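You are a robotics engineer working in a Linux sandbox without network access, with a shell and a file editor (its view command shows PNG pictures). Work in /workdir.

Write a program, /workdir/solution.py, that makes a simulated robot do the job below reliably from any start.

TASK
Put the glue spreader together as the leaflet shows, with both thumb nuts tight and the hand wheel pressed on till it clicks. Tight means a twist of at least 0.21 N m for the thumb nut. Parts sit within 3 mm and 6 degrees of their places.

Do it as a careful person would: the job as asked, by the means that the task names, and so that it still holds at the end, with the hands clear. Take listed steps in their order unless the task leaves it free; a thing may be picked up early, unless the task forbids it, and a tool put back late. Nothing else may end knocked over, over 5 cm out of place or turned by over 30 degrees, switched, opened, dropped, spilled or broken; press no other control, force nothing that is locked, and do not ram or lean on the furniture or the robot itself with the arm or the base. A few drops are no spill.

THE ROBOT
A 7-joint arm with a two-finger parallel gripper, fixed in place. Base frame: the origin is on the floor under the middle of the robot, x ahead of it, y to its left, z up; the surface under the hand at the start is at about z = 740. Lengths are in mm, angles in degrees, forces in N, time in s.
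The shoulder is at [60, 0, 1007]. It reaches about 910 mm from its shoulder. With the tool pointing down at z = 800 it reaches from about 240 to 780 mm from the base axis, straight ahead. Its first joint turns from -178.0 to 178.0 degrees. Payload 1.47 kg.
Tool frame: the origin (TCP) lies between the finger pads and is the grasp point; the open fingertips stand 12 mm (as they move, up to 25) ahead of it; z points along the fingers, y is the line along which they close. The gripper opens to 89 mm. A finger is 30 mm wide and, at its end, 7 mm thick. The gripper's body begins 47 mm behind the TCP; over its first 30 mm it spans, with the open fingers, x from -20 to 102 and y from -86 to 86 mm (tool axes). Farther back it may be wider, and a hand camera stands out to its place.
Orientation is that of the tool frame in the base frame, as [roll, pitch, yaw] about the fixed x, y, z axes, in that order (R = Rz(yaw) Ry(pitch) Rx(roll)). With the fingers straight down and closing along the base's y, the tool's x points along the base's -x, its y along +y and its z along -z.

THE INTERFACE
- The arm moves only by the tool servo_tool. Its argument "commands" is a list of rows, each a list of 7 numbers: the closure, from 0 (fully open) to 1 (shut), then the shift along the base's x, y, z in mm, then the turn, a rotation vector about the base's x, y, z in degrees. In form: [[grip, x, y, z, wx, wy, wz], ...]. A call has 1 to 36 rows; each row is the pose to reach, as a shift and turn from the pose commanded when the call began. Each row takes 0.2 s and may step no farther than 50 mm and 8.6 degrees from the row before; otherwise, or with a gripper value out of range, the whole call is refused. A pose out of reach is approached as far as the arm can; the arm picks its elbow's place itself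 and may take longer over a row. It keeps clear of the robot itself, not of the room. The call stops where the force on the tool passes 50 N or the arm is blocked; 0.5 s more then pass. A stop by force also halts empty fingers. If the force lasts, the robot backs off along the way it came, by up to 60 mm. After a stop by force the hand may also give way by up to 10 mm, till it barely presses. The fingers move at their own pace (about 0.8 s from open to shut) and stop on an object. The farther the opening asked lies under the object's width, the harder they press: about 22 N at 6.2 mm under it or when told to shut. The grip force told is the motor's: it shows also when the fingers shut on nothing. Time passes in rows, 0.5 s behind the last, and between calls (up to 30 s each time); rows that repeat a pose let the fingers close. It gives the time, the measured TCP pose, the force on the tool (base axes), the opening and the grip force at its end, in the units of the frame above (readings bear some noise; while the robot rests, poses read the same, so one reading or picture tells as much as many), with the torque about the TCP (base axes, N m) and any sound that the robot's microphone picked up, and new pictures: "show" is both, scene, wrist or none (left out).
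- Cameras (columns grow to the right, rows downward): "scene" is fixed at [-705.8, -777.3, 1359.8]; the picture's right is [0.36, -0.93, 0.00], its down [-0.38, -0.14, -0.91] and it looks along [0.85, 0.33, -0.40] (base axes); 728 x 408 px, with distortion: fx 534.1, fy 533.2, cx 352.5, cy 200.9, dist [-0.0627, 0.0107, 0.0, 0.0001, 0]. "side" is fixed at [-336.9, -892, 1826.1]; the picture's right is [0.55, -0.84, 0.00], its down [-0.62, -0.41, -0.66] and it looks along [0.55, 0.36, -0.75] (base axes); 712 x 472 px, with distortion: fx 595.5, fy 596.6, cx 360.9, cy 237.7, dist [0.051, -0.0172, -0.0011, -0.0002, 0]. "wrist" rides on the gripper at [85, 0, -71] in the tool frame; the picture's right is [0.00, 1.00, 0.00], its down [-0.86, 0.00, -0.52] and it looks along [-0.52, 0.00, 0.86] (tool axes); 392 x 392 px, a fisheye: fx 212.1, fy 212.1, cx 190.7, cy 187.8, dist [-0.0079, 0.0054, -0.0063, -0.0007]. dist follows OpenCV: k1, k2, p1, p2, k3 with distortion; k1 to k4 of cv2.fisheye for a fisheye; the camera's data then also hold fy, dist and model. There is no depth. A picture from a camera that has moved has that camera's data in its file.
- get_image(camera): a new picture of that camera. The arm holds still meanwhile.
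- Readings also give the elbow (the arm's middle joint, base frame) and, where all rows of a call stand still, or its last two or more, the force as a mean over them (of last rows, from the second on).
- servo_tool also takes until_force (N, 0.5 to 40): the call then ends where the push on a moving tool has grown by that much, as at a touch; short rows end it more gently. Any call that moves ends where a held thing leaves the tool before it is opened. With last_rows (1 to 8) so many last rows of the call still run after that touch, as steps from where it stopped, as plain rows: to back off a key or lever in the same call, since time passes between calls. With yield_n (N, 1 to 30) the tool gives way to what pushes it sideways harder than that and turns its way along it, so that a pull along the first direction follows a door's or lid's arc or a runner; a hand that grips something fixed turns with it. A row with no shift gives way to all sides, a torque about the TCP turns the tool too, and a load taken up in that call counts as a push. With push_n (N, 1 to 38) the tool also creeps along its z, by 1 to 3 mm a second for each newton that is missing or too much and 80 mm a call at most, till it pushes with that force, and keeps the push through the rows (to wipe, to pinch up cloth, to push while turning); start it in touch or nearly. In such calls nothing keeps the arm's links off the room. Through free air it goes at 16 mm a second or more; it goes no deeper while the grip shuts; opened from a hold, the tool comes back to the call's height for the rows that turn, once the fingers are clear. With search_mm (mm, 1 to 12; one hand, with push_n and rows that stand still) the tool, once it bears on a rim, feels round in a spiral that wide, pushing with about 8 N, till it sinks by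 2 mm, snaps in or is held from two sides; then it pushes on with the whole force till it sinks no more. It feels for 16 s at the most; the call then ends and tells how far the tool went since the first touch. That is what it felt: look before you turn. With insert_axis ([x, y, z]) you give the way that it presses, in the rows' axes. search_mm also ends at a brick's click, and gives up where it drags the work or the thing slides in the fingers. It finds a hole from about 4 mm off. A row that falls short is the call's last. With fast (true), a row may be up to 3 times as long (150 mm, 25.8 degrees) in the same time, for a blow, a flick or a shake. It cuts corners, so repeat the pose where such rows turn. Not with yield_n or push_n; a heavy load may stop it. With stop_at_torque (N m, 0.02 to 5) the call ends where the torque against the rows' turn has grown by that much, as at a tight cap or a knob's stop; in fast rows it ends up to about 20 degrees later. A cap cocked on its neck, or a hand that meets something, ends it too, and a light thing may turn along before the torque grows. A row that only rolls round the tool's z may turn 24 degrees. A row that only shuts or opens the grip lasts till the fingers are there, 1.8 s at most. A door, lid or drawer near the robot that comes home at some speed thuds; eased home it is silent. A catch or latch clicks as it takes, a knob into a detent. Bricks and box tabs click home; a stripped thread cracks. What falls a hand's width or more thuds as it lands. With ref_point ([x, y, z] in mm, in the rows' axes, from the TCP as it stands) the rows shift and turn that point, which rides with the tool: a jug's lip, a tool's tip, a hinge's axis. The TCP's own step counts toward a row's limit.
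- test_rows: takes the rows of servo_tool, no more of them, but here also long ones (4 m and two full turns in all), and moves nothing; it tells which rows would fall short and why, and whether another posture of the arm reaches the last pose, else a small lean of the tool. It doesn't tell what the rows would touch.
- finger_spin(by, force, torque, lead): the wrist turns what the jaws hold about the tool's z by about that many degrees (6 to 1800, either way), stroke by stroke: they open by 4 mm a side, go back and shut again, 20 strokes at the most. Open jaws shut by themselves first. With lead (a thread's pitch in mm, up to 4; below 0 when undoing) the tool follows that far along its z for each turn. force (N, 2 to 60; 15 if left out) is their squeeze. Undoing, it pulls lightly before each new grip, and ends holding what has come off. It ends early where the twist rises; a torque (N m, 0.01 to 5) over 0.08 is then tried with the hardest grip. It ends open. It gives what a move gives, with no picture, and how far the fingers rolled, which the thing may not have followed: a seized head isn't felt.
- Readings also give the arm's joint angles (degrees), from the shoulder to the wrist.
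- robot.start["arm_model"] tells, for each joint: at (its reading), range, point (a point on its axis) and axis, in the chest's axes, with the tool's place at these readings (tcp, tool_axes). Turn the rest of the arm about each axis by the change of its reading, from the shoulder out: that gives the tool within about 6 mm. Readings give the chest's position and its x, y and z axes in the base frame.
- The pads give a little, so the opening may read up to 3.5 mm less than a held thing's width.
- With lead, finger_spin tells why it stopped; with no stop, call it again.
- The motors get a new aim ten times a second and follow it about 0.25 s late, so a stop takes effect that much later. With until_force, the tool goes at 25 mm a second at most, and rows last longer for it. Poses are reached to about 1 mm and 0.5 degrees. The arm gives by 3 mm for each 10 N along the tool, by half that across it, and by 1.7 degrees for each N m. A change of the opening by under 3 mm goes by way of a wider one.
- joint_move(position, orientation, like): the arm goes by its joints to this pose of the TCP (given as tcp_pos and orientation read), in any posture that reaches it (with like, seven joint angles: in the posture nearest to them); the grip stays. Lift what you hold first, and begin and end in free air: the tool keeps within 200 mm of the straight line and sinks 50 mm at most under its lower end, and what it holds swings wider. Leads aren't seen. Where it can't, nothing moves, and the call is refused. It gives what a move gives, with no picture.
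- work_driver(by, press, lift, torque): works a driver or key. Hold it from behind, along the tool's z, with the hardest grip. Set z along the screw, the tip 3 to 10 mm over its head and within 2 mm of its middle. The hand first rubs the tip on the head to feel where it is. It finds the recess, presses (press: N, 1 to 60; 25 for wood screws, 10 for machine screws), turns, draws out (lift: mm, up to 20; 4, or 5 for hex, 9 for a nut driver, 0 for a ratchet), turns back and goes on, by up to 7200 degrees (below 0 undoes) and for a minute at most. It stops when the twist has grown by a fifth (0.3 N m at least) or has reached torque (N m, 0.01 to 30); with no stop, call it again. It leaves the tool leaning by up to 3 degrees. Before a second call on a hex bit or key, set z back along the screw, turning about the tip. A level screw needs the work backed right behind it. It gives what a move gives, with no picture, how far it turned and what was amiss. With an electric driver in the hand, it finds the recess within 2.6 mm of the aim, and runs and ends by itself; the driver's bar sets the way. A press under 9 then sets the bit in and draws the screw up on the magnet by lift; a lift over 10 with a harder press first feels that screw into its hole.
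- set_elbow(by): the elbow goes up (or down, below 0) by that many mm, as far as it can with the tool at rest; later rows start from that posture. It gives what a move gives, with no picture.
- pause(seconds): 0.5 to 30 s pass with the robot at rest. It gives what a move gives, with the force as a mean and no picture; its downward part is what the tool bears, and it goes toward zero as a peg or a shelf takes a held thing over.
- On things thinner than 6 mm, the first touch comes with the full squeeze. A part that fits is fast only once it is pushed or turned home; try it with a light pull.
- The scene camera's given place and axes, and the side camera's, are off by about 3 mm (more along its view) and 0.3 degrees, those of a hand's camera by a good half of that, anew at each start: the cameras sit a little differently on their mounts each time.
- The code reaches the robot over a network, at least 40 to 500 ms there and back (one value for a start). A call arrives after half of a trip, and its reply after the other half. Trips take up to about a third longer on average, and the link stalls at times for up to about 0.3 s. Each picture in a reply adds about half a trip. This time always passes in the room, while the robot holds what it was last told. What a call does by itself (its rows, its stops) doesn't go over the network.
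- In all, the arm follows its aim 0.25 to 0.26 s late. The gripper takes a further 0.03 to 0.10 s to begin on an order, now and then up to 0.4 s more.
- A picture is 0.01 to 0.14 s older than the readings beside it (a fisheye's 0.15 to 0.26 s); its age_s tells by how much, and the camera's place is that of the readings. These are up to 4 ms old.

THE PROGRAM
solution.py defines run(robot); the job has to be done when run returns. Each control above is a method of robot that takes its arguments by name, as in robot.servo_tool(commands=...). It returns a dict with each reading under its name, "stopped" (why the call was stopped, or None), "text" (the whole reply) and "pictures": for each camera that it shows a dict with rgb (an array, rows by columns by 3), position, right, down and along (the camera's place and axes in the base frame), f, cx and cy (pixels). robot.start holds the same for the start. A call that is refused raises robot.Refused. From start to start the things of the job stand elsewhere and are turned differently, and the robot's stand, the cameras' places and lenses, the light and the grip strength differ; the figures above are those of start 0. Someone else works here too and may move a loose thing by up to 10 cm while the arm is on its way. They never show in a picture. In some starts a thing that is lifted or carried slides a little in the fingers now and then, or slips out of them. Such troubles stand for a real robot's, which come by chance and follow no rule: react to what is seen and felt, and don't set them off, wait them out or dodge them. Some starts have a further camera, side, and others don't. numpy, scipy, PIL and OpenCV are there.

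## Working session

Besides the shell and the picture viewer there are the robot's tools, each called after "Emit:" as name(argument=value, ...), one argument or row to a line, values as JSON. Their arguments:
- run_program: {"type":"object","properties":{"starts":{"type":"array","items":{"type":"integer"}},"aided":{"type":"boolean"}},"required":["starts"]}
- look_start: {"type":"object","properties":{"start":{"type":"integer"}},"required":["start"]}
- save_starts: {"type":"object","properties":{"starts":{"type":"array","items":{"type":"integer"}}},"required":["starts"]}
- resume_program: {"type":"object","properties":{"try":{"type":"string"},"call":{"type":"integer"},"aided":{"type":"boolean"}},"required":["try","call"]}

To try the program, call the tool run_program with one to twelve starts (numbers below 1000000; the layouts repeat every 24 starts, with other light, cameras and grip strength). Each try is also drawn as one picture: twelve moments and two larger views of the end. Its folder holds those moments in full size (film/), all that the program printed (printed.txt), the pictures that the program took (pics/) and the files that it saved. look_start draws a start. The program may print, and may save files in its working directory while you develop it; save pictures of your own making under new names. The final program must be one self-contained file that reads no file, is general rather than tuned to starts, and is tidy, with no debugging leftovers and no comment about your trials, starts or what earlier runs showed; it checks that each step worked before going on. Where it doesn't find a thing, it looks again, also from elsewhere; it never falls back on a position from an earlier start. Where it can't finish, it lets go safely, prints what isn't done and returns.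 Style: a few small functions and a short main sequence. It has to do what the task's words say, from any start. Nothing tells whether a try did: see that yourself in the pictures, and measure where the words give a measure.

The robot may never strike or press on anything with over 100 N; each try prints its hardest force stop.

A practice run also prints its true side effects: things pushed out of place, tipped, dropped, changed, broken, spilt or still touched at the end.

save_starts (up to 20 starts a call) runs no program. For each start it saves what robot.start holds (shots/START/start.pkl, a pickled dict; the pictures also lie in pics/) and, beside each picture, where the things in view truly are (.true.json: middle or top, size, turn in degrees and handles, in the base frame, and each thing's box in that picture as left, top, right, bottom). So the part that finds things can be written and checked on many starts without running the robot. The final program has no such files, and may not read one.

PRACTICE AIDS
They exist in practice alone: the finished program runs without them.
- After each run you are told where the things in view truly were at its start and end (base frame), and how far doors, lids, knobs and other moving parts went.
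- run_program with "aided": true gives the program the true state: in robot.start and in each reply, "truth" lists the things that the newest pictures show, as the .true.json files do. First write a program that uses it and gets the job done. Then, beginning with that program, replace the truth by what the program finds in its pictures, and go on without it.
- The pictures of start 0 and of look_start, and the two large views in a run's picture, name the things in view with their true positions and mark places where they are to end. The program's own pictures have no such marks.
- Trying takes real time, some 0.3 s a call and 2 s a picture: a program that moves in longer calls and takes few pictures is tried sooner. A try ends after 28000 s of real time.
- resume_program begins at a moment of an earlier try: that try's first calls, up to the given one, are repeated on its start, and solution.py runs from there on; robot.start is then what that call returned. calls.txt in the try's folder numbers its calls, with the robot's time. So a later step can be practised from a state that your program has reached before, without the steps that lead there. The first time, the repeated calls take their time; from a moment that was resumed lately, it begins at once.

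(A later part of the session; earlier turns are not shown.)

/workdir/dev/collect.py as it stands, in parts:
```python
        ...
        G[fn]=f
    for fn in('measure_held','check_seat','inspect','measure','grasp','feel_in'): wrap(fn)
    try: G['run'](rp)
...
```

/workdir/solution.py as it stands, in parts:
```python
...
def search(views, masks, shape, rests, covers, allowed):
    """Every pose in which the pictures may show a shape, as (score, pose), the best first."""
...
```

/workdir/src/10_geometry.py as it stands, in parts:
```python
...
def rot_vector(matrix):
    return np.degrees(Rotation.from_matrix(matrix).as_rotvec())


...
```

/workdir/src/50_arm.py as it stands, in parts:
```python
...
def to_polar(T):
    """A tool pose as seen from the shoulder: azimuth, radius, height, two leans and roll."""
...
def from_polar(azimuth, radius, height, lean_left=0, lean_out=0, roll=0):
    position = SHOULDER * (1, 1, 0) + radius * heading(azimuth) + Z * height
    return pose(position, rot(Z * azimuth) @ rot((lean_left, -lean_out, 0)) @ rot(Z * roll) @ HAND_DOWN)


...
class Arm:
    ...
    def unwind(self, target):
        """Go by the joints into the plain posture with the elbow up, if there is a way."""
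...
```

Emit:
run_program(
  starts=[49,52,56,64,69,55,59,60],
  aided=true,
)

```text
start 49: the program ran to its end; ended at 1094 s after 309 calls; force stops 0; side effects: none; picture: runs/022_start49/film.png
truly, at the start (base frame, mm): spreader frame middle [576.0, 243.0, 819.0], turned 30.0 degrees; glue pan middle [271.0, 388.0, 756.0], turned 106.0 degrees; brass bearing middle [352.0, 279.0, 749.0], turned -76.0 degrees; tall bearing middle [316.0, 605.0, 765.0], turned 156.0 degrees; brass bearing middle [466.0, 346.0, 749.0], turned -160.0 degrees; tall bearing middle [369.0, 449.0, 765.0], turned -85.0 degrees; grooved roller middle [725.0, -43.0, 779.0], turned -136.0 degrees; rubber roller middle [774.0, 22.0, 779.0], turned -136.0 degrees; top bridge middle [617.0, 580.0, 755.0], turned -158.0 degrees; thumb nut middle [428.0, 528.0, 748.0], turned -152.0 degrees; thumb nut middle [390.0, 700.0, 748.0], turned 51.0 degrees; hand wheel middle [833.0, 81.0, 787.0], turned 152.0 degrees; draining rack middle [777.0, 24.0, 771.0], turned -46.0 degrees
truly, at the end (base frame, mm): spreader frame middle [526.0, 213.0, 819.0], turned 29.0 degrees; glue pan middle [517.0, 230.0, 769.0], turned -151.0 degrees; brass bearing middle [595.0, 274.0, 789.0], turned -151.0 degrees; tall bearing middle [438.0, 185.0, 823.0], turned 29.0 degrees; brass bearing middle [438.0, 185.0, 789.0], turned -151.0 degrees; tall bearing middle [596.0, 274.0, 823.0], turned -151.0 degrees; grooved roller middle [526.0, 235.0, 798.0], turned -61.0 degrees; rubber roller middle [517.0, 230.0, 848.0], turned -61.0 degrees; top bridge middle [517.0, 230.0, 870.0], turned -151.0 degrees; thumb nut middle [583.0, 296.0, 894.0], turned 179.0 degrees; thumb nut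 middle [451.0, 164.0, 894.0], turned -20.0 degrees; hand wheel middle [628.0, 292.0, 798.0], turned -61.0 degrees
The glue spreader is put together.

start 52: the program ran to its end; ended at 1391 s after 418 calls; force stops 0; side effects: none; picture: runs/022_start52/film.png
truly, at the start (base frame, mm): spreader frame middle [403.0, 42.0, 819.0], turned -178.0 degrees; glue pan middle [391.0, 420.0, 756.0], turned -91.0 degrees; brass bearing middle [401.0, 214.0, 749.0], turned 92.0 degrees; tall bearing middle [634.0, 142.0, 765.0], turned -130.0 degrees; brass bearing middle [611.0, 343.0, 749.0], turned 81.0 degrees; tall bearing middle [645.0, 219.0, 765.0], turned 124.0 degrees; grooved roller middle [415.0, -297.0, 779.0], turned -147.0 degrees; rubber roller middle [475.0, -243.0, 779.0], turned -147.0 degrees; top bridge middle [774.0, 303.0, 755.0], turned -97.0 degrees; thumb nut middle [609.0, 412.0, 748.0], turned -26.0 degrees; thumb nut middle [533.0, 405.0, 748.0], turned 56.0 degrees; hand wheel middle [545.0, -196.0, 787.0], turned 141.0 degrees
truly, at the end (base frame, mm): spreader frame middle [461.0, 44.0, 819.0], turned -178.0 degrees; glue pan middle [463.0, 25.0, 769.0], turned -178.0 degrees; brass bearing middle [372.0, 21.0, 789.0], turned -178.0 degrees; tall bearing middle [372.0, 21.0, 823.0], turned 2.0 degrees; brass bearing middle [552.0, 29.0, 789.0], turned 2.0 degrees; tall bearing middle [552.0, 28.0, 823.0], turned -178.0 degrees; grooved roller middle [449.0, 24.0, 798.0], turned 92.0 degrees; rubber roller middle [463.0, 25.0, 848.0], turned -88.0 degrees; top bridge middle [463.0, 25.0, 870.0], turned 2.0 degrees; thumb nut middle [551.0, 54.0, 894.0], turned -58.0 degrees; thumb nut middle [373.0,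 -3.0, 894.0], turned -18.0 degrees; hand wheel middle [348.0, 369.0, 766.0], turned -45.0 degrees
Setback: the hand wheel does not go in.
Setback: the hand wheel has shifted in the fingers.
Setback: the frame is not to be seen.
Setback: the frame is not to be seen.
Setback: the frame is not to be seen.
Setback: the frame is not to be seen.
Not done: hand wheel.

start 56: the program ran to its end; ended at 1167 s after 303 calls; force stops 0; side effects: none; picture: runs/022_start56/film.png
truly, at the start (base frame, mm): spreader frame middle [680.0, 36.0, 819.0], turned -5.0 degrees; glue pan middle [710.0, 198.0, 756.0], turned -173.0 degrees; brass bearing middle [253.0, 234.0, 749.0], turned -69.0 degrees; tall bearing middle [326.0, 350.0, 765.0], turned 37.0 degrees; brass bearing middle [517.0, 454.0, 749.0], turned -132.0 degrees; tall bearing middle [524.0, 173.0, 765.0], turned 45.0 degrees; grooved roller middle [450.0, -263.0, 779.0], turned -173.0 degrees; rubber roller middle [528.0, -242.0, 779.0], turned -173.0 degrees; top bridge middle [620.0, 392.0, 755.0], turned -83.0 degrees; thumb nut middle [608.0, 235.0, 748.0], turned 139.0 degrees; thumb nut middle [414.0, 419.0, 748.0], turned 104.0 degrees; hand wheel middle [612.0, -231.0, 787.0], turned 114.0 degrees
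truly, at the end (base frame, mm): spreader frame middle [582.0, 42.0, 819.0], turned -6.0 degrees; glue pan middle [583.0, 61.0, 769.0], turned -5.0 degrees; brass bearing middle [673.0, 52.0, 789.0], turned 174.0 degrees; tall bearing middle [673.0, 52.0, 823.0], turned -6.0 degrees; brass bearing middle [493.0, 70.0, 789.0], turned -6.0 degrees; tall bearing middle [493.0, 70.0, 823.0], turned 174.0 degrees; grooved roller middle [594.0, 60.0, 798.0], turned -96.0 degrees; rubber roller middle [585.0, 61.0, 848.0], turned -96.0 degrees; top bridge middle [584.0, 61.0, 870.0], turned 174.0 degrees; thumb nut middle [491.0, 45.0, 894.0], turned 115.0 degrees; thumb nut middle [675.0, 77.0, 894.0], turned 39.0 degrees; hand wheel middle [710.0, 48.0, 798.0], turned 84.0 degrees; draining rack middle [531.0, -241.0, 771.0], turned -83.0 degrees
The glue spreader is put together.

start 64: the program ran to its end; ended at 1127 s after 336 calls; force stops 0; side effects: none; picture: runs/022_start64/film.png
truly, at the start (base frame, mm): spreader frame middle [408.0, -496.0, 819.0], turned 132.0 degrees; glue pan middle [305.0, -208.0, 756.0], turned 72.0 degrees; brass bearing middle [669.0, -220.0, 749.0], turned -93.0 degrees; tall bearing middle [757.0, -176.0, 765.0], turned 132.0 degrees; brass bearing middle [299.0, -374.0, 749.0], turned -39.0 degrees; tall bearing middle [543.0, -457.0, 765.0], turned 146.0 degrees; grooved roller middle [133.0, -668.0, 779.0], turned 161.0 degrees; rubber roller middle [213.0, -683.0, 779.0], turned 161.0 degrees; top bridge middle [683.0, -399.0, 755.0], turned 85.0 degrees; thumb nut middle [410.0, -289.0, 748.0], turned 168.0 degrees; thumb nut middle [561.0, -263.0, 748.0], turned -86.0 degrees; hand wheel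 middle [293.0, -711.0, 787.0], turned 88.0 degrees; draining rack middle [217.0, -685.0, 771.0], turned -109.0 degrees
truly, at the end (base frame, mm): spreader frame middle [395.0, -479.0, 819.0], turned 132.0 degrees; glue pan middle [381.0, -493.0, 769.0], turned 132.0 degrees; brass bearing middle [442.0, -559.0, 789.0], turned 132.0 degrees; tall bearing middle [442.0, -559.0, 823.0], turned 132.0 degrees; brass bearing middle [320.0, -425.0, 789.0], turned -48.0 degrees; tall bearing middle [320.0, -425.0, 823.0], turned -48.0 degrees; grooved roller middle [374.0, -484.0, 798.0], turned 42.0 degrees; rubber roller middle [381.0, -493.0, 848.0], turned -138.0 degrees; top bridge middle [381.0, -493.0, 870.0], turned 132.0 degrees; thumb nut middle [302.0, -442.0, 894.0], turned 111.0 degrees; thumb nut middle [460.0, -542.0, 894.0], turned -144.0 degrees; hand wheel middle [295.0, -398.0, 798.0], turned 42.0 degrees; draining rack middle [217.0, -685.0, 771.0], turned -109.0 degrees
The glue spreader is put together.

start 69: the program ran to its end; ended at 1700 s after 535 calls; force stops 0; side effects: none; picture: runs/022_start69/film.png
truly, at the start (base frame, mm): spreader frame middle [590.0, -326.0, 819.0], turned 155.0 degrees; glue pan middle [574.0, -103.0, 756.0], turned -97.0 degrees; brass bearing middle [663.0, -66.0, 749.0], turned 35.0 degrees; tall bearing middle [742.0, -26.0, 765.0], turned 92.0 degrees; brass bearing middle [463.0, -136.0, 749.0], turned -87.0 degrees; tall bearing middle [692.0, -147.0, 765.0], turned -150.0 degrees; grooved roller middle [434.0, -604.0, 779.0], turned 157.0 degrees; rubber roller middle [512.0, -624.0, 779.0], turned 157.0 degrees; top bridge middle [521.0, 175.0, 755.0], turned -37.0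 degrees; thumb nut middle [560.0, 13.0, 748.0], turned 15.0 degrees; thumb nut middle [332.0, -282.0, 748.0], turned 19.0 degrees; hand wheel middle [590.0, -656.0, 787.0], turned 85.0 degrees; draining rack middle [516.0, -625.0, 771.0], turned -113.0 degrees
truly, at the end (base frame, mm): spreader frame middle [554.0, -308.0, 819.0], turned 155.0 degrees; glue pan middle [546.0, -326.0, 769.0], turned -25.0 degrees; brass bearing middle [629.0, -363.0, 789.0], turned -24.0 degrees; tall bearing middle [629.0, -363.0, 823.0], turned -24.0 degrees; brass bearing middle [465.0, -288.0, 789.0], turned -25.0 degrees; tall bearing middle [464.0, -288.0, 823.0], turned 155.0 degrees; grooved roller middle [537.0, -321.0, 798.0], turned 66.0 degrees; rubber roller middle [547.0, -326.0, 848.0], turned -115.0 degrees; top bridge middle [547.0, -326.0, 870.0], turned -25.0 degrees; thumb nut middle [639.0, -340.0, 894.0], turned -10.0 degrees; thumb nut middle [454.0, -311.0, 894.0], turned -9.0 degrees; hand wheel middle [430.0, -273.0, 798.0], turned -114.0 degrees
Setback: the hand wheel is not where it was.
Setback: the hand wheel does not go in.
The glue spreader is put together.

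start 55: the program ran to its end; ended at 2040 s after 677 calls; force stops 0; side effects: none; picture: runs/022_start55/film.png
truly, at the start (base frame, mm): spreader frame middle [394.0, 114.0, 819.0], turned -16.0 degrees; glue pan middle [651.0, 152.0, 756.0], turned -168.0 degrees; brass bearing middle [559.0, 566.0, 749.0], turned -164.0 degrees; tall bearing middle [391.0, 256.0, 765.0], turned 116.0 degrees; brass bearing middle [709.0, 538.0, 749.0], turned -118.0 degrees; tall bearing middle [381.0, 350.0, 765.0], turned 13.0 degrees; grooved roller middle [506.0, -210.0, 779.0], turned 154.0 degrees; rubber roller middle [584.0, -233.0, 779.0], turned 154.0 degrees; top bridge middle [760.0, 403.0, 755.0], turned 177.0 degrees; thumb nut middle [458.0, 258.0, 748.0], turned 111.0 degrees; thumb nut middle [497.0, 411.0, 748.0], turned -63.0 degrees; hand wheel middle [660.0, -269.0, 787.0], turned 82.0 degrees
truly, at the end (base frame, mm): spreader frame middle [408.0, 108.0, 819.0], turned -15.0 degrees; glue pan middle [412.0, 127.0, 769.0], turned -15.0 degrees; brass bearing middle [499.0, 103.0, 789.0], turned 165.0 degrees; tall bearing middle [500.0, 104.0, 823.0], turned 165.0 degrees; brass bearing middle [325.0, 150.0, 789.0], turned -15.0 degrees; tall bearing middle [325.0, 150.0, 823.0], turned -15.0 degrees; grooved roller middle [423.0, 124.0, 798.0], turned -105.0 degrees; rubber roller middle [413.0, 126.0, 848.0], turned 75.0 degrees; top bridge middle [413.0, 127.0, 870.0], turned 165.0 degrees; thumb nut middle [506.0, 128.0, 894.0], turned 31.0 degrees; thumb nut middle [319.0, 126.0, 894.0], turned -111.0 degrees; hand wheel middle [536.0, 94.0, 798.0], turned 75.0 degrees; draining rack middle [587.0, -235.0, 771.0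], turned -116.0 degrees
Setback: the brass bearing slipped out of the fingers.
Setback: the brass bearing slipped out of the fingers.
Setback: there is no good grip for the brass bearing.
Setback: the brass bearing slipped out of the fingers.
The glue spreader is put together.

start 59: the program ran to its end; ended at 1638 s after 478 calls; force stops 0; side effects: none; picture: runs/022_start59/film.png
truly, at the start (base frame, mm): spreader frame middle [484.0, 79.0, 819.0], turned -106.0 degrees; glue pan middle [863.0, 81.0, 756.0], turned -70.0 degrees; brass bearing middle [434.0, 410.0, 749.0], turned -85.0 degrees; tall bearing middle [387.0, 281.0, 765.0], turned 38.0 degrees; brass bearing middle [623.0, 570.0, 749.0], turned -22.0 degrees; tall bearing middle [566.0, 260.0, 765.0], turned 115.0 degrees; grooved roller middle [580.0, -249.0, 779.0], turned -172.0 degrees; rubber roller middle [657.0, -226.0, 779.0], turned -172.0 degrees; top bridge middle [719.0, 155.0, 755.0], turned 106.0 degrees; thumb nut middle [621.0, 319.0, 748.0], turned -88.0 degrees; thumb nut middle [589.0, 496.0, 748.0], turned 51.0 degrees; hand wheel middle [740.0, -214.0, 787.0], turned 115.0 degrees
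truly, at the end (base frame, mm): spreader frame middle [484.0, 79.0, 819.0], turned -106.0 degrees; glue pan middle [502.0, 74.0, 769.0], turned -106.0 degrees; brass bearing middle [477.0, -13.0, 789.0], turned -106.0 degrees; tall bearing middle [477.0, -13.0, 823.0], turned -106.0 degrees; brass bearing middle [526.0, 161.0, 789.0], turned 74.0 degrees; tall bearing middle [526.0, 161.0, 823.0], turned 74.0 degrees; grooved roller middle [498.0, 63.0, 798.0], turned 164.0 degrees; rubber roller middle [502.0, 74.0, 848.0], turned -16.0 degrees; top bridge middle [502.0, 75.0, 870.0], turned -106.0 degrees; thumb nut middle [501.0, -20.0, 894.0], turned -156.0 degrees; thumb nut middle [503.0, 167.0, 894.0], turned 128.0 degrees; hand wheel middle [467.0, -49.0, 798.0], turned 164.0 degrees; draining rack middle [661.0, -226.0, 771.0], turned -82.0 degrees
Setback: the brass bearing is not where it was.
Setback: the thumb nut slipped out of the fingers.
Setback: the thumb nut slipped out of the fingers.
The glue spreader is put together.

start 60: the program ran to its end; ended at 1174 s after 344 calls; force stops 0; side effects: none; picture: runs/022_start60/film.png
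truly, at the start (base frame, mm): spreader frame middle [572.0, 258.0, 819.0], turned 92.0 degrees; glue pan middle [392.0, 166.0, 756.0], turned 25.0 degrees; brass bearing middle [541.0, 705.0, 749.0], turned -63.0 degrees; tall bearing middle [654.0, 111.0, 765.0], turned 93.0 degrees; brass bearing middle [449.0, 552.0, 749.0], turned -133.0 degrees; tall bearing middle [583.0, 468.0, 765.0], turned 159.0 degrees; grooved roller middle [407.0, -111.0, 779.0], turned -166.0 degrees; rubber roller middle [481.0, -80.0, 779.0], turned -166.0 degrees; top bridge middle [658.0, 526.0, 755.0], turned -91.0 degrees; thumb nut middle [313.0, 317.0, 748.0], turned 178.0 degrees; thumb nut middle [367.0, 272.0, 748.0], turned -122.0 degrees; hand wheel middle [563.0, -58.0, 787.0], turned 122.0 degrees; draining rack middle [485.0, -79.0, 771.0], turned -76.0 degrees
truly, at the end (base frame, mm): spreader frame middle [572.0, 258.0, 819.0], turned 92.0 degrees; glue pan middle [552.0, 257.0, 769.0], turned -88.0 degrees; brass bearing middle [556.0, 167.0, 789.0], turned -88.0 degrees; tall bearing middle [550.0, 347.0, 823.0], turned 92.0 degrees; brass bearing middle [550.0, 347.0, 789.0], turned 92.0 degrees; tall bearing middle [556.0, 167.0, 823.0], turned 92.0 degrees; grooved roller middle [553.0, 268.0, 798.0], turned 2.0 degrees; rubber roller middle [553.0, 258.0, 848.0], turned 2.0 degrees; top bridge middle [553.0, 257.0, 870.0], turned -88.0 degrees; thumb nut middle [525.0, 346.0, 894.0], turned 136.0 degrees; thumb nut middle [581.0, 168.0, 894.0], turned 178.0 degrees; hand wheel middle [549.0, 385.0, 798.0], turned -178.0 degrees
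Setback: the brass bearing is not where it was.
The glue spreader is put together.
```

```bash
cd /workdir && python3 dev/sum.py 022; sed -n '/>> do_step hand wheel/,$p' runs/022_start52/log.txt | cut -c1-210 | head -120
```

```text
022_start49 draw_frame | pan <x0.0 z1.9 r-0> 0 (.61 0.8) | bras 0 (.73 0.3) | bras 0 (.59 1.0) | groo 0 (.58 0.4) | tall 0 (.84 1.3) | tall 0 (.79 1.2) | rubb 0 (.54 0.6) | brid 0 (.82 1.1) | thum 2 T (.60 0.9) | thum 1 T (.57 0.4) | hand 0 *snap
022_start52 draw_frame | pan <x0.0 z2.6 r-0> 0 (.75 1.6) | bras 0 (.58 0.2) | bras 0 (.79 0.6) | groo 0 (.60 0.9) | tall 0 (.70 1.6) | tall 0 (.66 0.3) | rubb 0 (.62 1.2) | brid 0 (.88 0.5) | thum <x0.0 z1.8 r-0> 2 T (.51 0.5) | thum 1 T (.49 0.7) | hand 
    !! the hand wheel does not go in set_down | hand 
    !! the hand wheel has shifted in the fingers set_down 
    !! the frame is not to be seen 
    !! the frame is not to be seen 
    !! the frame is not to be seen 
    !! the frame is not to be seen
022_start55 draw_frame | pan 6 <x-0.0 z2.2 r0> 1 (.75 1.0) | bras 0 (.58 0.5) | bras park set_down *thud 
    !! the brass bearing slipped out of the fingers find_astray inspect t90 | bras park set_down park set_down park set_down *thud 
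    !! the brass bearing slipped out of the fingers find_astray inspect t90 | bras park set_down park set_down park set_down park set_down park set_down 
    !! there is no good grip for the brass bearing | bras park set_down park set_down park 
    !! the brass bearing slipped out of the fingers find_astray inspect t0 | bras 0 (.53 0.9) | groo <x-0.4 z3.1 r0> 0 (.55 0.5) | tall 0 (.57 0.6) | tall 0 (.64 1.3) | rubb 6 <x-0.1 z9.0 r-0> 0 (.54 0.7) | brid 0 (.84 0.5) | thum 2 T (.57 0.4) | thum 1 T (.49 0.3) | hand 0 *snap
022_start56 draw_frame | pan 0 (.61 0.7) | bras 0 (.80 0.4) | bras 0 (.73 0.9) | groo 0 (.65 1.0) | tall 0 (.73 0.3) | tall 0 (.70 0.8) | rubb <x-0.0 z-1.4 r0> 0 (.60 1.6) | brid 0 (.91 0.8) | thum 2 T (.49 1.0) | thum 1 T (.60 0.5) | hand <x-0.1 z-1.1 r0> 0 *snap
022_start59 | pan park set_down <x0.0 z5.2 r0> 0 (.64 2.0) | bras <x-0.9 z3.2 r0> 0 (.71 0.4) | bras 
    !! the brass bearing is not where it was find_astray inspect t0 | bras park set_down <x-0.2 z-1.6 r0> 1 (.70 0.6) | groo 0 (.67 1.4) | tall 0 (.66 1.1) | tall 0 (.69 0.9) | rubb 0 (.71 0.6) | brid 0 (.85 0.9) | thum 1 T (.53 0.6) | thum 
    !! the thumb nut slipped out of the fingers find_astray inspect t180 | thum park set_down *thud 
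    !! the thumb nut slipped out of the fingers find_astray inspect t0 | thum 1 T (.48 0.3) | hand 0 *snap
022_start60 | pan 1 (.52 1.6) | bras 
    !! the brass bearing is not where it was find_astray inspect t0 | bras 0 (.46 0.5) | bras park set_down 0 (.66 0.5) | groo 0 (.65 0.9) | tall 2 (.75 0.5) | tall 1 (.70 0.8) | rubb 0 (.66 0.7) | brid 0 (.80 0.4) | thum 1 T (.62 0.2) | thum 1 T (.55 0.7) | hand 0 *snap
022_start64 draw_frame | pan 0 (.47 0.8) | bras park set_down 0 (.74 0.6) | bras 0 (.86 0.5) | groo 0 (.57 0.8) | tall 0 (.70 0.8) | tall 0 (.75 0.4) | rubb 1 (.66 1.1) | brid 0 (.84 0.5) | thum 2 T (.52 0.2) | thum 1 T (.49 0.9) | hand 0 *snap
022_start69 draw_frame | pan 0 (.64 1.2) | bras 0 (.40 0.9) | bras 0 (.60 0.7) | groo 0 (.53 1.1) | tall 0 (.70 0.6) | tall 0 (.74 0.9) | rubb 0 (.61 0.9) | brid 0 (.85 0.9) | thum <x-0.0 z-1.2 r0> 1 T (.49 0.5) | thum 1 T (.46 0.9) | hand park set_down 
    !! the hand wheel is not where it was | hand 6 13 21 
    !! the hand wheel does not go in set_down | hand 2 *snap
>> do_step hand wheel
  plan[fetch] tool [ 2.3   0.   17.46] z [-0.13  0.   -0.99] w 56 c1.0 [-22. 520. 804.   4.  -6. -35.] [  5. 279. 815. -10.   7. 178.]
>> pick hand wheel
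   #278 t=1080 servo 12r g0.50 d[-5.2, -252.2, -9.0]  -> [545.5, -198.4, 951.9] F [0.5, -0.4, -0.2] w 44.9
   #279 picture
  refit hand wheel score 0.42 moved [-0.22  0.15  0.  ] 0.2 at [ 541.17 -190.86  786.9 ]
   #280 t=1082 servo 1r g0.24 d[0.0, 0.0, 0.0]  -> [545.6, -198.4, 952.0] F [1.4, -0.5, -0.7] w 68.1 mean force: [-0.06, 0.11, 0.19]
   #281 t=1087 servo 24r g0.24 d[0.1, 0.4, -102.8] {'until_force': 8} -> [545.6, -197.6, 849.2] F [0.5, -0.1, -0.4] w 68.1
   #282 picture
  refit hand wheel score 0.54 moved [0.54 0.01 0.  ] -0.3 at [ 541.47 -191.3   786.9 ]
   #283 t=1091 servo 12r g0.24 d[-2.9, 4.4, -44.6] {'until_force': 8} -> [542.5, -193.7, 803.9] F [-0.4, -0.6, -0.6] w 68.1
   #284 t=1093 servo 1r g1.00 d[0.0, 0.0, 0.0]  -> [542.7, -193.7, 804.2] F [1.0, -0.9, 1.0] w 56.2 mean force: [0.2, 0.22, 0.21]
   #285 t=1095 servo 9r g1.00 d[14.9, -22.5, 0.0] {'until_force': 20} -> [557.1, -216.1, 804.7] F [-0.3, 0.0, -0.3] w 56.2
>> insert hand wheel
   #286 t=1098 servo 12r g1.00 d[-0.4, -0.2, 166.0]  -> [557.3, -215.4, 971.1] F [-0.2, 0.7, -0.2] w 56.2
   #287 t=1103 servo 21r g1.00 d[-242.5, 238.4, -0.4]  -> [314.2, 22.6, 969.2] F [0.2, 0.6, -0.1] w 56.2
   #288 picture
  held hand wheel match0 0.63 best 0.63(0) shift [-0.12  0.   -0.76] turn [-0.   -0.02  0.  ]
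   #289 t=1111 servo 35r g1.00 d[0.1, -0.2, -155.6] {'until_force': 6} -> [314.1, 22.8, 823.4] F [0.4, -0.5, 0.5] w 56.2 out of reach, approached as far as the arm can: row 33 (row 33: the arm would meet the ro
   #290 t=1114 servo 11r g1.00 d[0.0, 0.0, 145.9]  -> [314.3, 22.3, 970.0] F [0.0, -0.1, -0.1] w 56.2
   #291 t=1115 servo 1r g1.00 d[0.5, -0.4, -0.1]  -> [315.5, 22.4, 969.5] F [-0.3, 0.6, -0.1] w 56.2
   #292 picture
  held hand wheel match0 0.62 best 0.62(0) shift [-0.03  0.   -0.09] turn [-0.   -0.02  0.  ]
   #293 t=1123 servo 35r g1.00 d[-0.1, -0.0, -155.1] {'until_force': 6} -> [314.3, 22.7, 824.1] F [0.2, 0.6, 0.3] w 56.2 out of reach, approached as far as the arm can: row 33 (row 33: the arm would meet the ro
   #294 t=1126 servo 11r g1.00 d[0.0, 0.0, 145.1]  -> [314.1, 22.8, 968.2] F [0.1, -0.2, -0.6] w 56.2
   #295 t=1127 servo 1r g1.00 d[0.4, -0.4, 0.1]  -> [314.1, 22.4, 967.7] F [0.7, 1.1, 0.1] w 56.2
   #296 picture
  held hand wheel match0 0.60 best 0.60(0) shift [-0.   -0.    0.11] turn [-0.   -0.02  0.  ]
   #297 t=1134 servo 34r g1.00 d[0.1, 0.0, -154.6] {'until_force': 6} -> [315.0, 22.8, 826.2] F [-0.1, -0.5, 0.0] w 56.2 out of reach, approached as far as the arm can: row 31 (row 31: the arm would meet the ro
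!! TROUBLE the hand wheel does not go in
>> get_clear
   #298 t=1142 servo 32r g1.00 d[0.0, 0.0, 143.1] {'until_force': 20} -> [315.0, 23.0, 970.1] F [0.3, 0.0, -0.2] w 56.2
>> set_down
  plan[set_down] tool [ 2.72 -0.   16.56] z [-0.13  0.   -0.99] w 56 c1.0 [ 33. 473. 785.  -2.  -7.  12.]
   #299 t=1149 servo 33r g1.00 d[142.2, 234.3, 0.2]  -> [457.9, 257.5, 969.3] F [0.2, -0.1, 0.1] w 56.2
   #300 t=1157 servo 36r g1.00 d[-0.1, -0.1, -168.5] {'until_force': 5} -> [457.9, 257.2, 801.2] F [1.5, 0.0, -0.2] w 56.2
   #301 t=1158 servo 1r g1.00 d[-0.1, -0.0, -1.5] {'until_force': 5} -> [457.8, 257.0, 800.1] F [0.6, -0.1, 0.2] w 56.2
   #302 t=1162 servo 17r g1.00 d[-0.1, 0.0, -18.1] {'until_force': 3} -> [456.8, 257.5, 784.8] F [0.6, -0.3, 0.1] w 56.2 stopped in row 17: TOUCH
>> release
   #303 t=1163 servo 1r g0.28 d[0.0, 0.0, 0.0]  -> [456.8, 257.5, 784.7] F [0.3, 0.1, 0.3] w 63.6 mean force: [-0.27, 0.07, 0.15]
   #304 t=1166 servo 12r g0.28 d[3.7, 4.5, 44.5] {'until_force': 8} -> [461.0, 260.9, 828.5] F [-1.0, 0.1, -0.4] w 63.6
   #305 t=1167 servo 1r g0.28 d[0.0, 0.0, 0.0]  -> [461.0, 261.0, 828.4] F [0.6, -0.6, -0.9] w 63.6 mean force: [-0.29, 0.22, 0.15]
   #306 t=1170 servo 12r g0.28 d[4.2, 3.7, 43.9] {'until_force': 12} -> [465.1, 264.7, 873.2] F [0.3, 0.3, 0.3] w 63.6
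   #307 t=1174 servo 19r g0.28 d[0.1, -0.4, 78.7] {'until_force': 12} -> [464.8, 264.3, 951.6] F [-1.0, -0.4, -0.4] w 63.6
   #308 t=1176 servo 5r g0.28 d[-0.3, -0.3, 75.0]  -> [464.4, 264.9, 1025.8] F [-0.3, -0.4, 0.6] w 63.6
   #309 t=1178 joint   -> [419.7, 235.0, 1030.2] F [0.0, 0.5, 0.3] w 63.6 [26, -26, 6, 138, 4, 45, -3]
   #310 t=1179 servo 1r g0.00 d[0.0, 0.0, 0.0]  -> [419.8, 235.0, 1030.2] F [0.4, 0.1, -0.1] w 88.8 mean force: [0.12, -0.11, -0.28]
>> survey
   #311 t=1182 servo 14r g0.00 d[37.5, -399.1, -10.1]  -> [457.4, -164.5, 1020.5] F [0.2, 0.1, -0.4] w 88.8
   #312 picture
   #313 t=1185 servo 7r g0.00 d[120.2, -49.5, -0.1]  -> [578.3, -212.7, 1021.1] F [-0.3, 0.4, -0.7] w 88.8
   #314 picture
   #315 t=1188 servo 11r g0.00 d[37.4, 287.3, -0.2]  -> [614.5, 72.1, 1018.6] F [0.4, 0.4, 0.5] w 88.8
   #316 picture
   #317 t=1191 servo 7r g0.00 d[-128.8, -16.9, 0.2]  -> [486.5, 57.2, 1021.1] F [0.5, 0.9, -0.4] w 88.8
   #318 picture
   #319 t=1193 servo 9r g0.00 d[-85.5, 205.5, -0.2]  -> [399.4, 262.4, 1019.2] F [-0.3, -0.3, -1.1] w 88.8
   #320 picture
   #321 t=1196 servo 7r g0.00 d[103.2, 79.2, 0.1]  -> [503.3, 341.9, 1018.7] F [-0.4, -0.1, 0.1] w 88.8
   #322 picture
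   #323 t=1205 servo 18r g0.00 d[-44.5, -265.0, -69.8]  -> [458.9, 76.8, 949.6] F [-0.4, -0.2, 0.3] w 88.8
   #324 picture
   #325 t=1209 servo 15r g0.00 d[0.1, -0.0, 0.1]  -> [459.6, 77.4, 949.3] F [0.1, 0.7, 0.4] w 88.8
   #326 picture
   #327 t=1213 servo 16r g0.00 d[-0.0, -0.1, 0.1]  -> [459.6, 75.9, 950.6] F [0.2, 0.0, 0.7] w 88.8
   #328 picture
   #329 t=1217 servo 15r g0.00 d[-0.0, 0.1, -0.1]  -> [459.8, 76.2, 950.1] F [-0.7, -0.2, -0.2] w 88.8
   #330 picture
  refit hand wheel score 0.22 moved [-1.8  11.43  0.  ] -0.5 at [445.87 262.03 768.  ]
  mount [13.68 -4.03 -1.57] [-1.45 -2.15 -0.16]
   frame  [459.4  57.6 818.5] 2.7 tilt 0
   leaflet  [933.   16.9 877.5] -89.8 tilt 0
   rack  [ 478.8 -241.1  770.9] -56.6 tilt 0
   hand wheel  [450.7 266.8 768. ] 44.5 tilt 0
   pan FITTED [458.5  76.6 768. ] -177.3 tilt 0
   brass bearing FITTED [548.7  80.9 789. ] -177.3 tilt 0
   brass bearing FITTED [368.3  72.3 789. ] 2.7 tilt 0
   grooved roller FITTED [470.4  77.2 798. ] 2.7 tilt 0
   tall bearing FITTED [548.7  80.9 823. ] -177.3 tilt 0
   tall bearing FITTED [368.3  72.3 823. ] -177.3 tilt 0
   rubber roller FITTED [458.5  76.6 848. ] -177.3 tilt 180
   bridge FITTED [458.5  76.6 870.5] -177.3 tilt 0
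   thumb nut FITTED [547.5 105.9 894. ] 2.7 tilt 0
   thumb nut FITTED [369.5  47.3 894. ] 2.7 tilt 0
<< survey 10.4s
>> make_room
>> do_step hand wheel
  plan[fetch] tool [ 2.3   0.   17.46] z [-0.13  0.   -0.99] w 56 c1.0 [ 34. 469. 785.  -1.  -7.  10.] [  9. 529. 815.  11.  -6.  -5.]
>> pick hand wheel
   #331 t=1234 servo 25r g0.00 d[-7.6, 191.3, 1.7]  -> [451.8, 268.7, 953.0] F [0.0, -0.1, -0.2] w 88.8
   #332 picture
  refit hand wheel score 0.36 moved [-0.09 -4.61 -0.  ] -1.5 at [449.04 258.68 768.  ]
   #333 t=1236 servo 1r g0.24 d[0.0, 0.0, 0.0]  -> [451.9, 267.4, 952.5] F [0.1, 0.1, -0.5] w 67.7 mean force: [0.24, 0.12, 0.24]
   #334 t=1242 servo 28r g0.24 d[3.3, -3.6, -121.9] {'until_force': 8} -> [454.8, 264.9, 830.2] F [-0.2, 0.5, 0.3] w 67.7
   #335 picture
  refit hand wheel score 0.24 moved [ 4.07 -2.41 -0.  ] 4.2 at [453.66 259.69 768.  ]
   #336 t=1246 servo 12r g0.24 d[0.2, -3.0, -44.6] {'until_force': 8} -> [456.0, 260.6, 785.9] F [0.5, -0.1, 0.7] w 67.7
   #337 t=1248 servo 1r g1.00 d[0.0, 0.0, 0.0]  -> [456.4, 260.8, 786.3] F [-0.1, -1.1, 0.5] w 51.7 mean force: [-0.21, -0.08, 0.3]
   #338 t=1250 servo 9r g1.00 d[0.0, 0.0, 25.0] {'until_force': 20} -> [455.3, 261.2, 810.0] F [0.7, 0.4, -1.2] w 51.7
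>> insert hand wheel
   #339 t=1253 servo 12r g1.00 d[-0.2, 0.0, 160.8]  -> [454.4, 262.0, 971.9] F [-0.2, -0.4, 0.4] w 51.7
   #340 t=1257 servo 15r g1.00 d[151.0, -180.8, -0.4]  -> [605.9, 80.6, 970.9] F [1.1, -0.2, 0.2] w 51.7
   #341 picture
  held hand wheel match0 0.17 best 0.17(0) shift [0. 0. 0.] turn [0. 0. 0.]
!! TROUBLE the hand wheel has shifted in the fingers
>> get_clear
   #342 t=1258 servo 1r g1.00 d[-0.2, 0.1, 0.1] {'until_force': 20} -> [605.9, 81.0, 970.8] F [0.1, 1.4, -0.2] w 51.7
>> set_down
  plan[set_down] tool [ 2.68  0.   18.3 ] z [-0.13  0.   -0.99] w 56 c1.0 [ 52. 466. 786.   1.  -7.  -7.]
   #343 t=1264 servo 23r g1.00 d[-258.8, 286.5, 0.3]  -> [346.9, 366.6, 970.6] F [0.6, 0.1, -0.1] w 51.7
   #344 t=1272 servo 36r g1.00 d[0.0, 0.1, -168.4] {'until_force': 5} -> [348.4, 368.0, 802.5] F [0.5, 0.1, -1.1] w 51.7
   #345 t=1273 servo 1r g1.00 d[-0.2, -0.1, -1.4] {'until_force': 5} -> [347.4, 367.2, 801.7] F [-0.2, 0.0, -0.5] w 51.7
   #346 t=1277 servo 17r g1.00 d[-0.0, -0.0, -18.1] {'until_force': 3} -> [347.1, 367.0, 786.0] F [-0.2, -0.2, 0.6] w 51.7 stopped in row 16: TOUCH
>> release
   #347 t=1278 servo 1r g0.28 d[0.0, 0.0, 0.0]  -> [347.1, 367.0, 786.0] F [0.4, -0.8, -0.6] w 63.4 mean force: [0.15, 0.05, -0.03]
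   #348 t=1281 servo 12r g0.28 d[4.2, 4.0, 44.6] {'until_force': 8} -> [351.1, 371.7, 830.0] F [0.1, 0.9, -0.2] w 63.4
   #349 t=1282 servo 1r g0.28 d[0.0, 0.0, 0.0]  -> [351.2, 371.4, 830.0] F [0.2, 0.0, 0.5] w 63.4 mean force: [-0.07, -0.04, 0.08]
   #350 t=1285 servo 12r g0.28 d[4.1, 4.3, 44.2] {'until_force': 12} -> [356.0, 376.2, 875.1] F [-0.1, 0.5, -0.1] w 63.4
   #351 t=1289 servo 19r g0.28 d[0.5, 0.6, 77.1] {'until_force': 12} -> [355.4, 375.2, 952.3] F [0.9, 0.1, 0.0] w 63.4
   #352 t=1291 servo 5r g0.28 d[-0.5, -0.9, 74.9]  -> [354.7, 375.4, 1026.5] F [0.4, -0.5, 0.0] w 63.4
```

```bash
cd /workdir && export OMP_NUM_THREADS=1 OPENBLAS_NUM_THREADS=1 && sed -i "s/for fn in('measure_held','check_seat','inspect','measure','grasp','feel_in')/for fn in('measure_held','check_seat','inspect','measure','grasp','feel_in','locate_frame','park')/" dev/collect.py && (nohup python3 dev/collect.py 022_start52 022_start69 022_start55 022_start59 019_start40 019_start32 > /tmp/collect.txt 2>&1 &) ; grep -o "out of reach.*" runs/022*/log.txt | cut -c1-260; cat src/10_geometry.py src/50_arm.py > solution.py; cat >> solution.py <<'E'
def run(robot):
    arm=Arm(robot); arm.unwind(from_polar(0,430,1030,0,22))
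    def test(T):
        poses=[from_polar(*(p+s*(to_polar(T)-p))) for p in [to_polar(arm.aim)] for s in (.25,.5,.75)]
        return poses
    first=True
    for z in (770,815,900,970):
      for roll,ll,lo in ((178,0,0),(178,-30,5),(178,0,-20),(135,0,0),(90,0,0),(0,0,0),(0,0,20)):
        path=[from_polar(0,430,1000,ll*s,lo*s,roll*s) for s in (.33,.66,1)]+[from_polar(0,r,z,ll,lo,roll) for r in range(380,149,-10)]
        rows=[[0,*(T-arm.aim)[:3,3],*rot_vector(T[:3,:3]@arm.aim[:3,:3].T)] for T in path]
        r=robot.test_rows(commands=np.array(rows).tolist())
        import re
        m=re.search(r'row (\d+): ([^;(]*)',r['text'])
        if first: print(r['text'][:500]); first=False
        print(z,roll,ll,lo,(380-10*(int(m[1])-4),m[2][:30]) if m else r['text'][:60])
E
```

```text
runs/022_start52/log.txt:out of reach, approached as far as the arm can: row 33 (row 33: the arm would meet the robot's body; short by 5.0 mm and 0.0 degrees)
runs/022_start52/log.txt:out of reach, approached as far as the arm can: row 33 (row 33: the arm would meet the robot's body; short by 5.0 mm and 0.0 degrees)
runs/022_start52/log.txt:out of reach, approached as far as the arm can: row 31 (row 31: the arm would meet the robot's body; short by 3.0 mm and 0.0 degrees)
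```

Emit:
run_program(
  starts=[52],
  aided=true,
)

```text
start 52: the program ran to its end; ended at 9 s after 29 calls; force stops 0; side effects: none; picture: runs/023_start52/film.png
truly, at the start (base frame, mm): spreader frame middle [403.0, 42.0, 819.0], turned -178.0 degrees; glue pan middle [391.0, 420.0, 756.0], turned -91.0 degrees; brass bearing middle [401.0, 214.0, 749.0], turned 92.0 degrees; tall bearing middle [634.0, 142.0, 765.0], turned -130.0 degrees; brass bearing middle [611.0, 343.0, 749.0], turned 81.0 degrees; tall bearing middle [645.0, 219.0, 765.0], turned 124.0 degrees; grooved roller middle [415.0, -297.0, 779.0], turned -147.0 degrees; rubber roller middle [475.0, -243.0, 779.0], turned -147.0 degrees; top bridge middle [774.0, 303.0, 755.0], turned -97.0 degrees; thumb nut middle [609.0, 412.0, 748.0], turned -26.0 degrees; thumb nut middle [533.0, 405.0, 748.0], turned 56.0 degrees; hand wheel middle [545.0, -196.0, 787.0], turned 141.0 degrees
truly, at the end (base frame, mm): spreader frame middle [403.0, 42.0, 819.0], turned -178.0 degrees; glue pan middle [391.0, 420.0, 756.0], turned -91.0 degrees; brass bearing middle [401.0, 214.0, 749.0], turned 92.0 degrees; tall bearing middle [634.0, 142.0, 765.0], turned -130.0 degrees; brass bearing middle [611.0, 343.0, 749.0], turned 81.0 degrees; tall bearing middle [645.0, 219.0, 765.0], turned 124.0 degrees; grooved roller middle [415.0, -297.0, 779.0], turned -147.0 degrees; rubber roller middle [475.0, -243.0, 779.0], turned -147.0 degrees; top bridge middle [774.0, 303.0, 755.0], turned -97.0 degrees; thumb nut middle [609.0, 412.0, 748.0], turned -26.0 degrees; thumb nut middle [533.0, 405.0, 748.0], turned 56.0 degrees; hand wheel middle [545.0, -196.0, 787.0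], turned 141.0 degrees; draining rack middle [478.0, -241.0, 771.0], turned -57.0 degrees
would fall short: row 23, 24, 25, 26, 27 (row 23: the arm would meet the robot's body; short by 4.0 mm and 0.0 degrees; no clear posture reaches the last pose from here; it does with the tool turned by [-20.0, 22.0, 0.0] degrees about the base axes)
770 178 0 0 (190, "the arm would meet the robot's")
770 178 -30 5 (260, "the arm would meet the robot's")
770 178 0 -20 every row is in reach
770 135 0 0 (170, 'joint 4 at its end ')
770 90 0 0 (170, 'joint 4 at its end ')
770 0 0 0 (170, 'joint 4 at its end ')
770 0 0 20 (260, "the arm would meet the robot's")
815 178 0 0 (160, "the arm would meet the robot's")
815 178 -30 5 (280, "the arm would meet the robot's")
815 178 0 -20 every row is in reach
815 135 0 0 (150, 'joint 2, 4 at its end ')
815 90 0 0 (150, 'joint 2, 4 at its end ')
815 0 0 0 (150, 'joint 2, 4 at its end ')
815 0 0 20 (250, 'joint 4 at its end ')
900 178 0 0 (170, "the arm would meet the robot's")
900 178 -30 5 (210, "the arm would meet the robot's")
900 178 0 -20 every row is in reach
900 135 0 0 every row is in reach
900 90 0 0 every row is in reach
900 0 0 0 every row is in reach
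900 0 0 20 (190, 'joint 2, 4 at its end ')
970 178 0 0 (160, "the arm would meet the robot's")
970 178 -30 5 (230, "the arm would meet the robot's")
970 178 0 -20 every row is in reach
970 135 0 0 every row is in reach
970 90 0 0 every row is in reach
970 0 0 0 every row is in reach
970 0 0 20 every row is in reach
```

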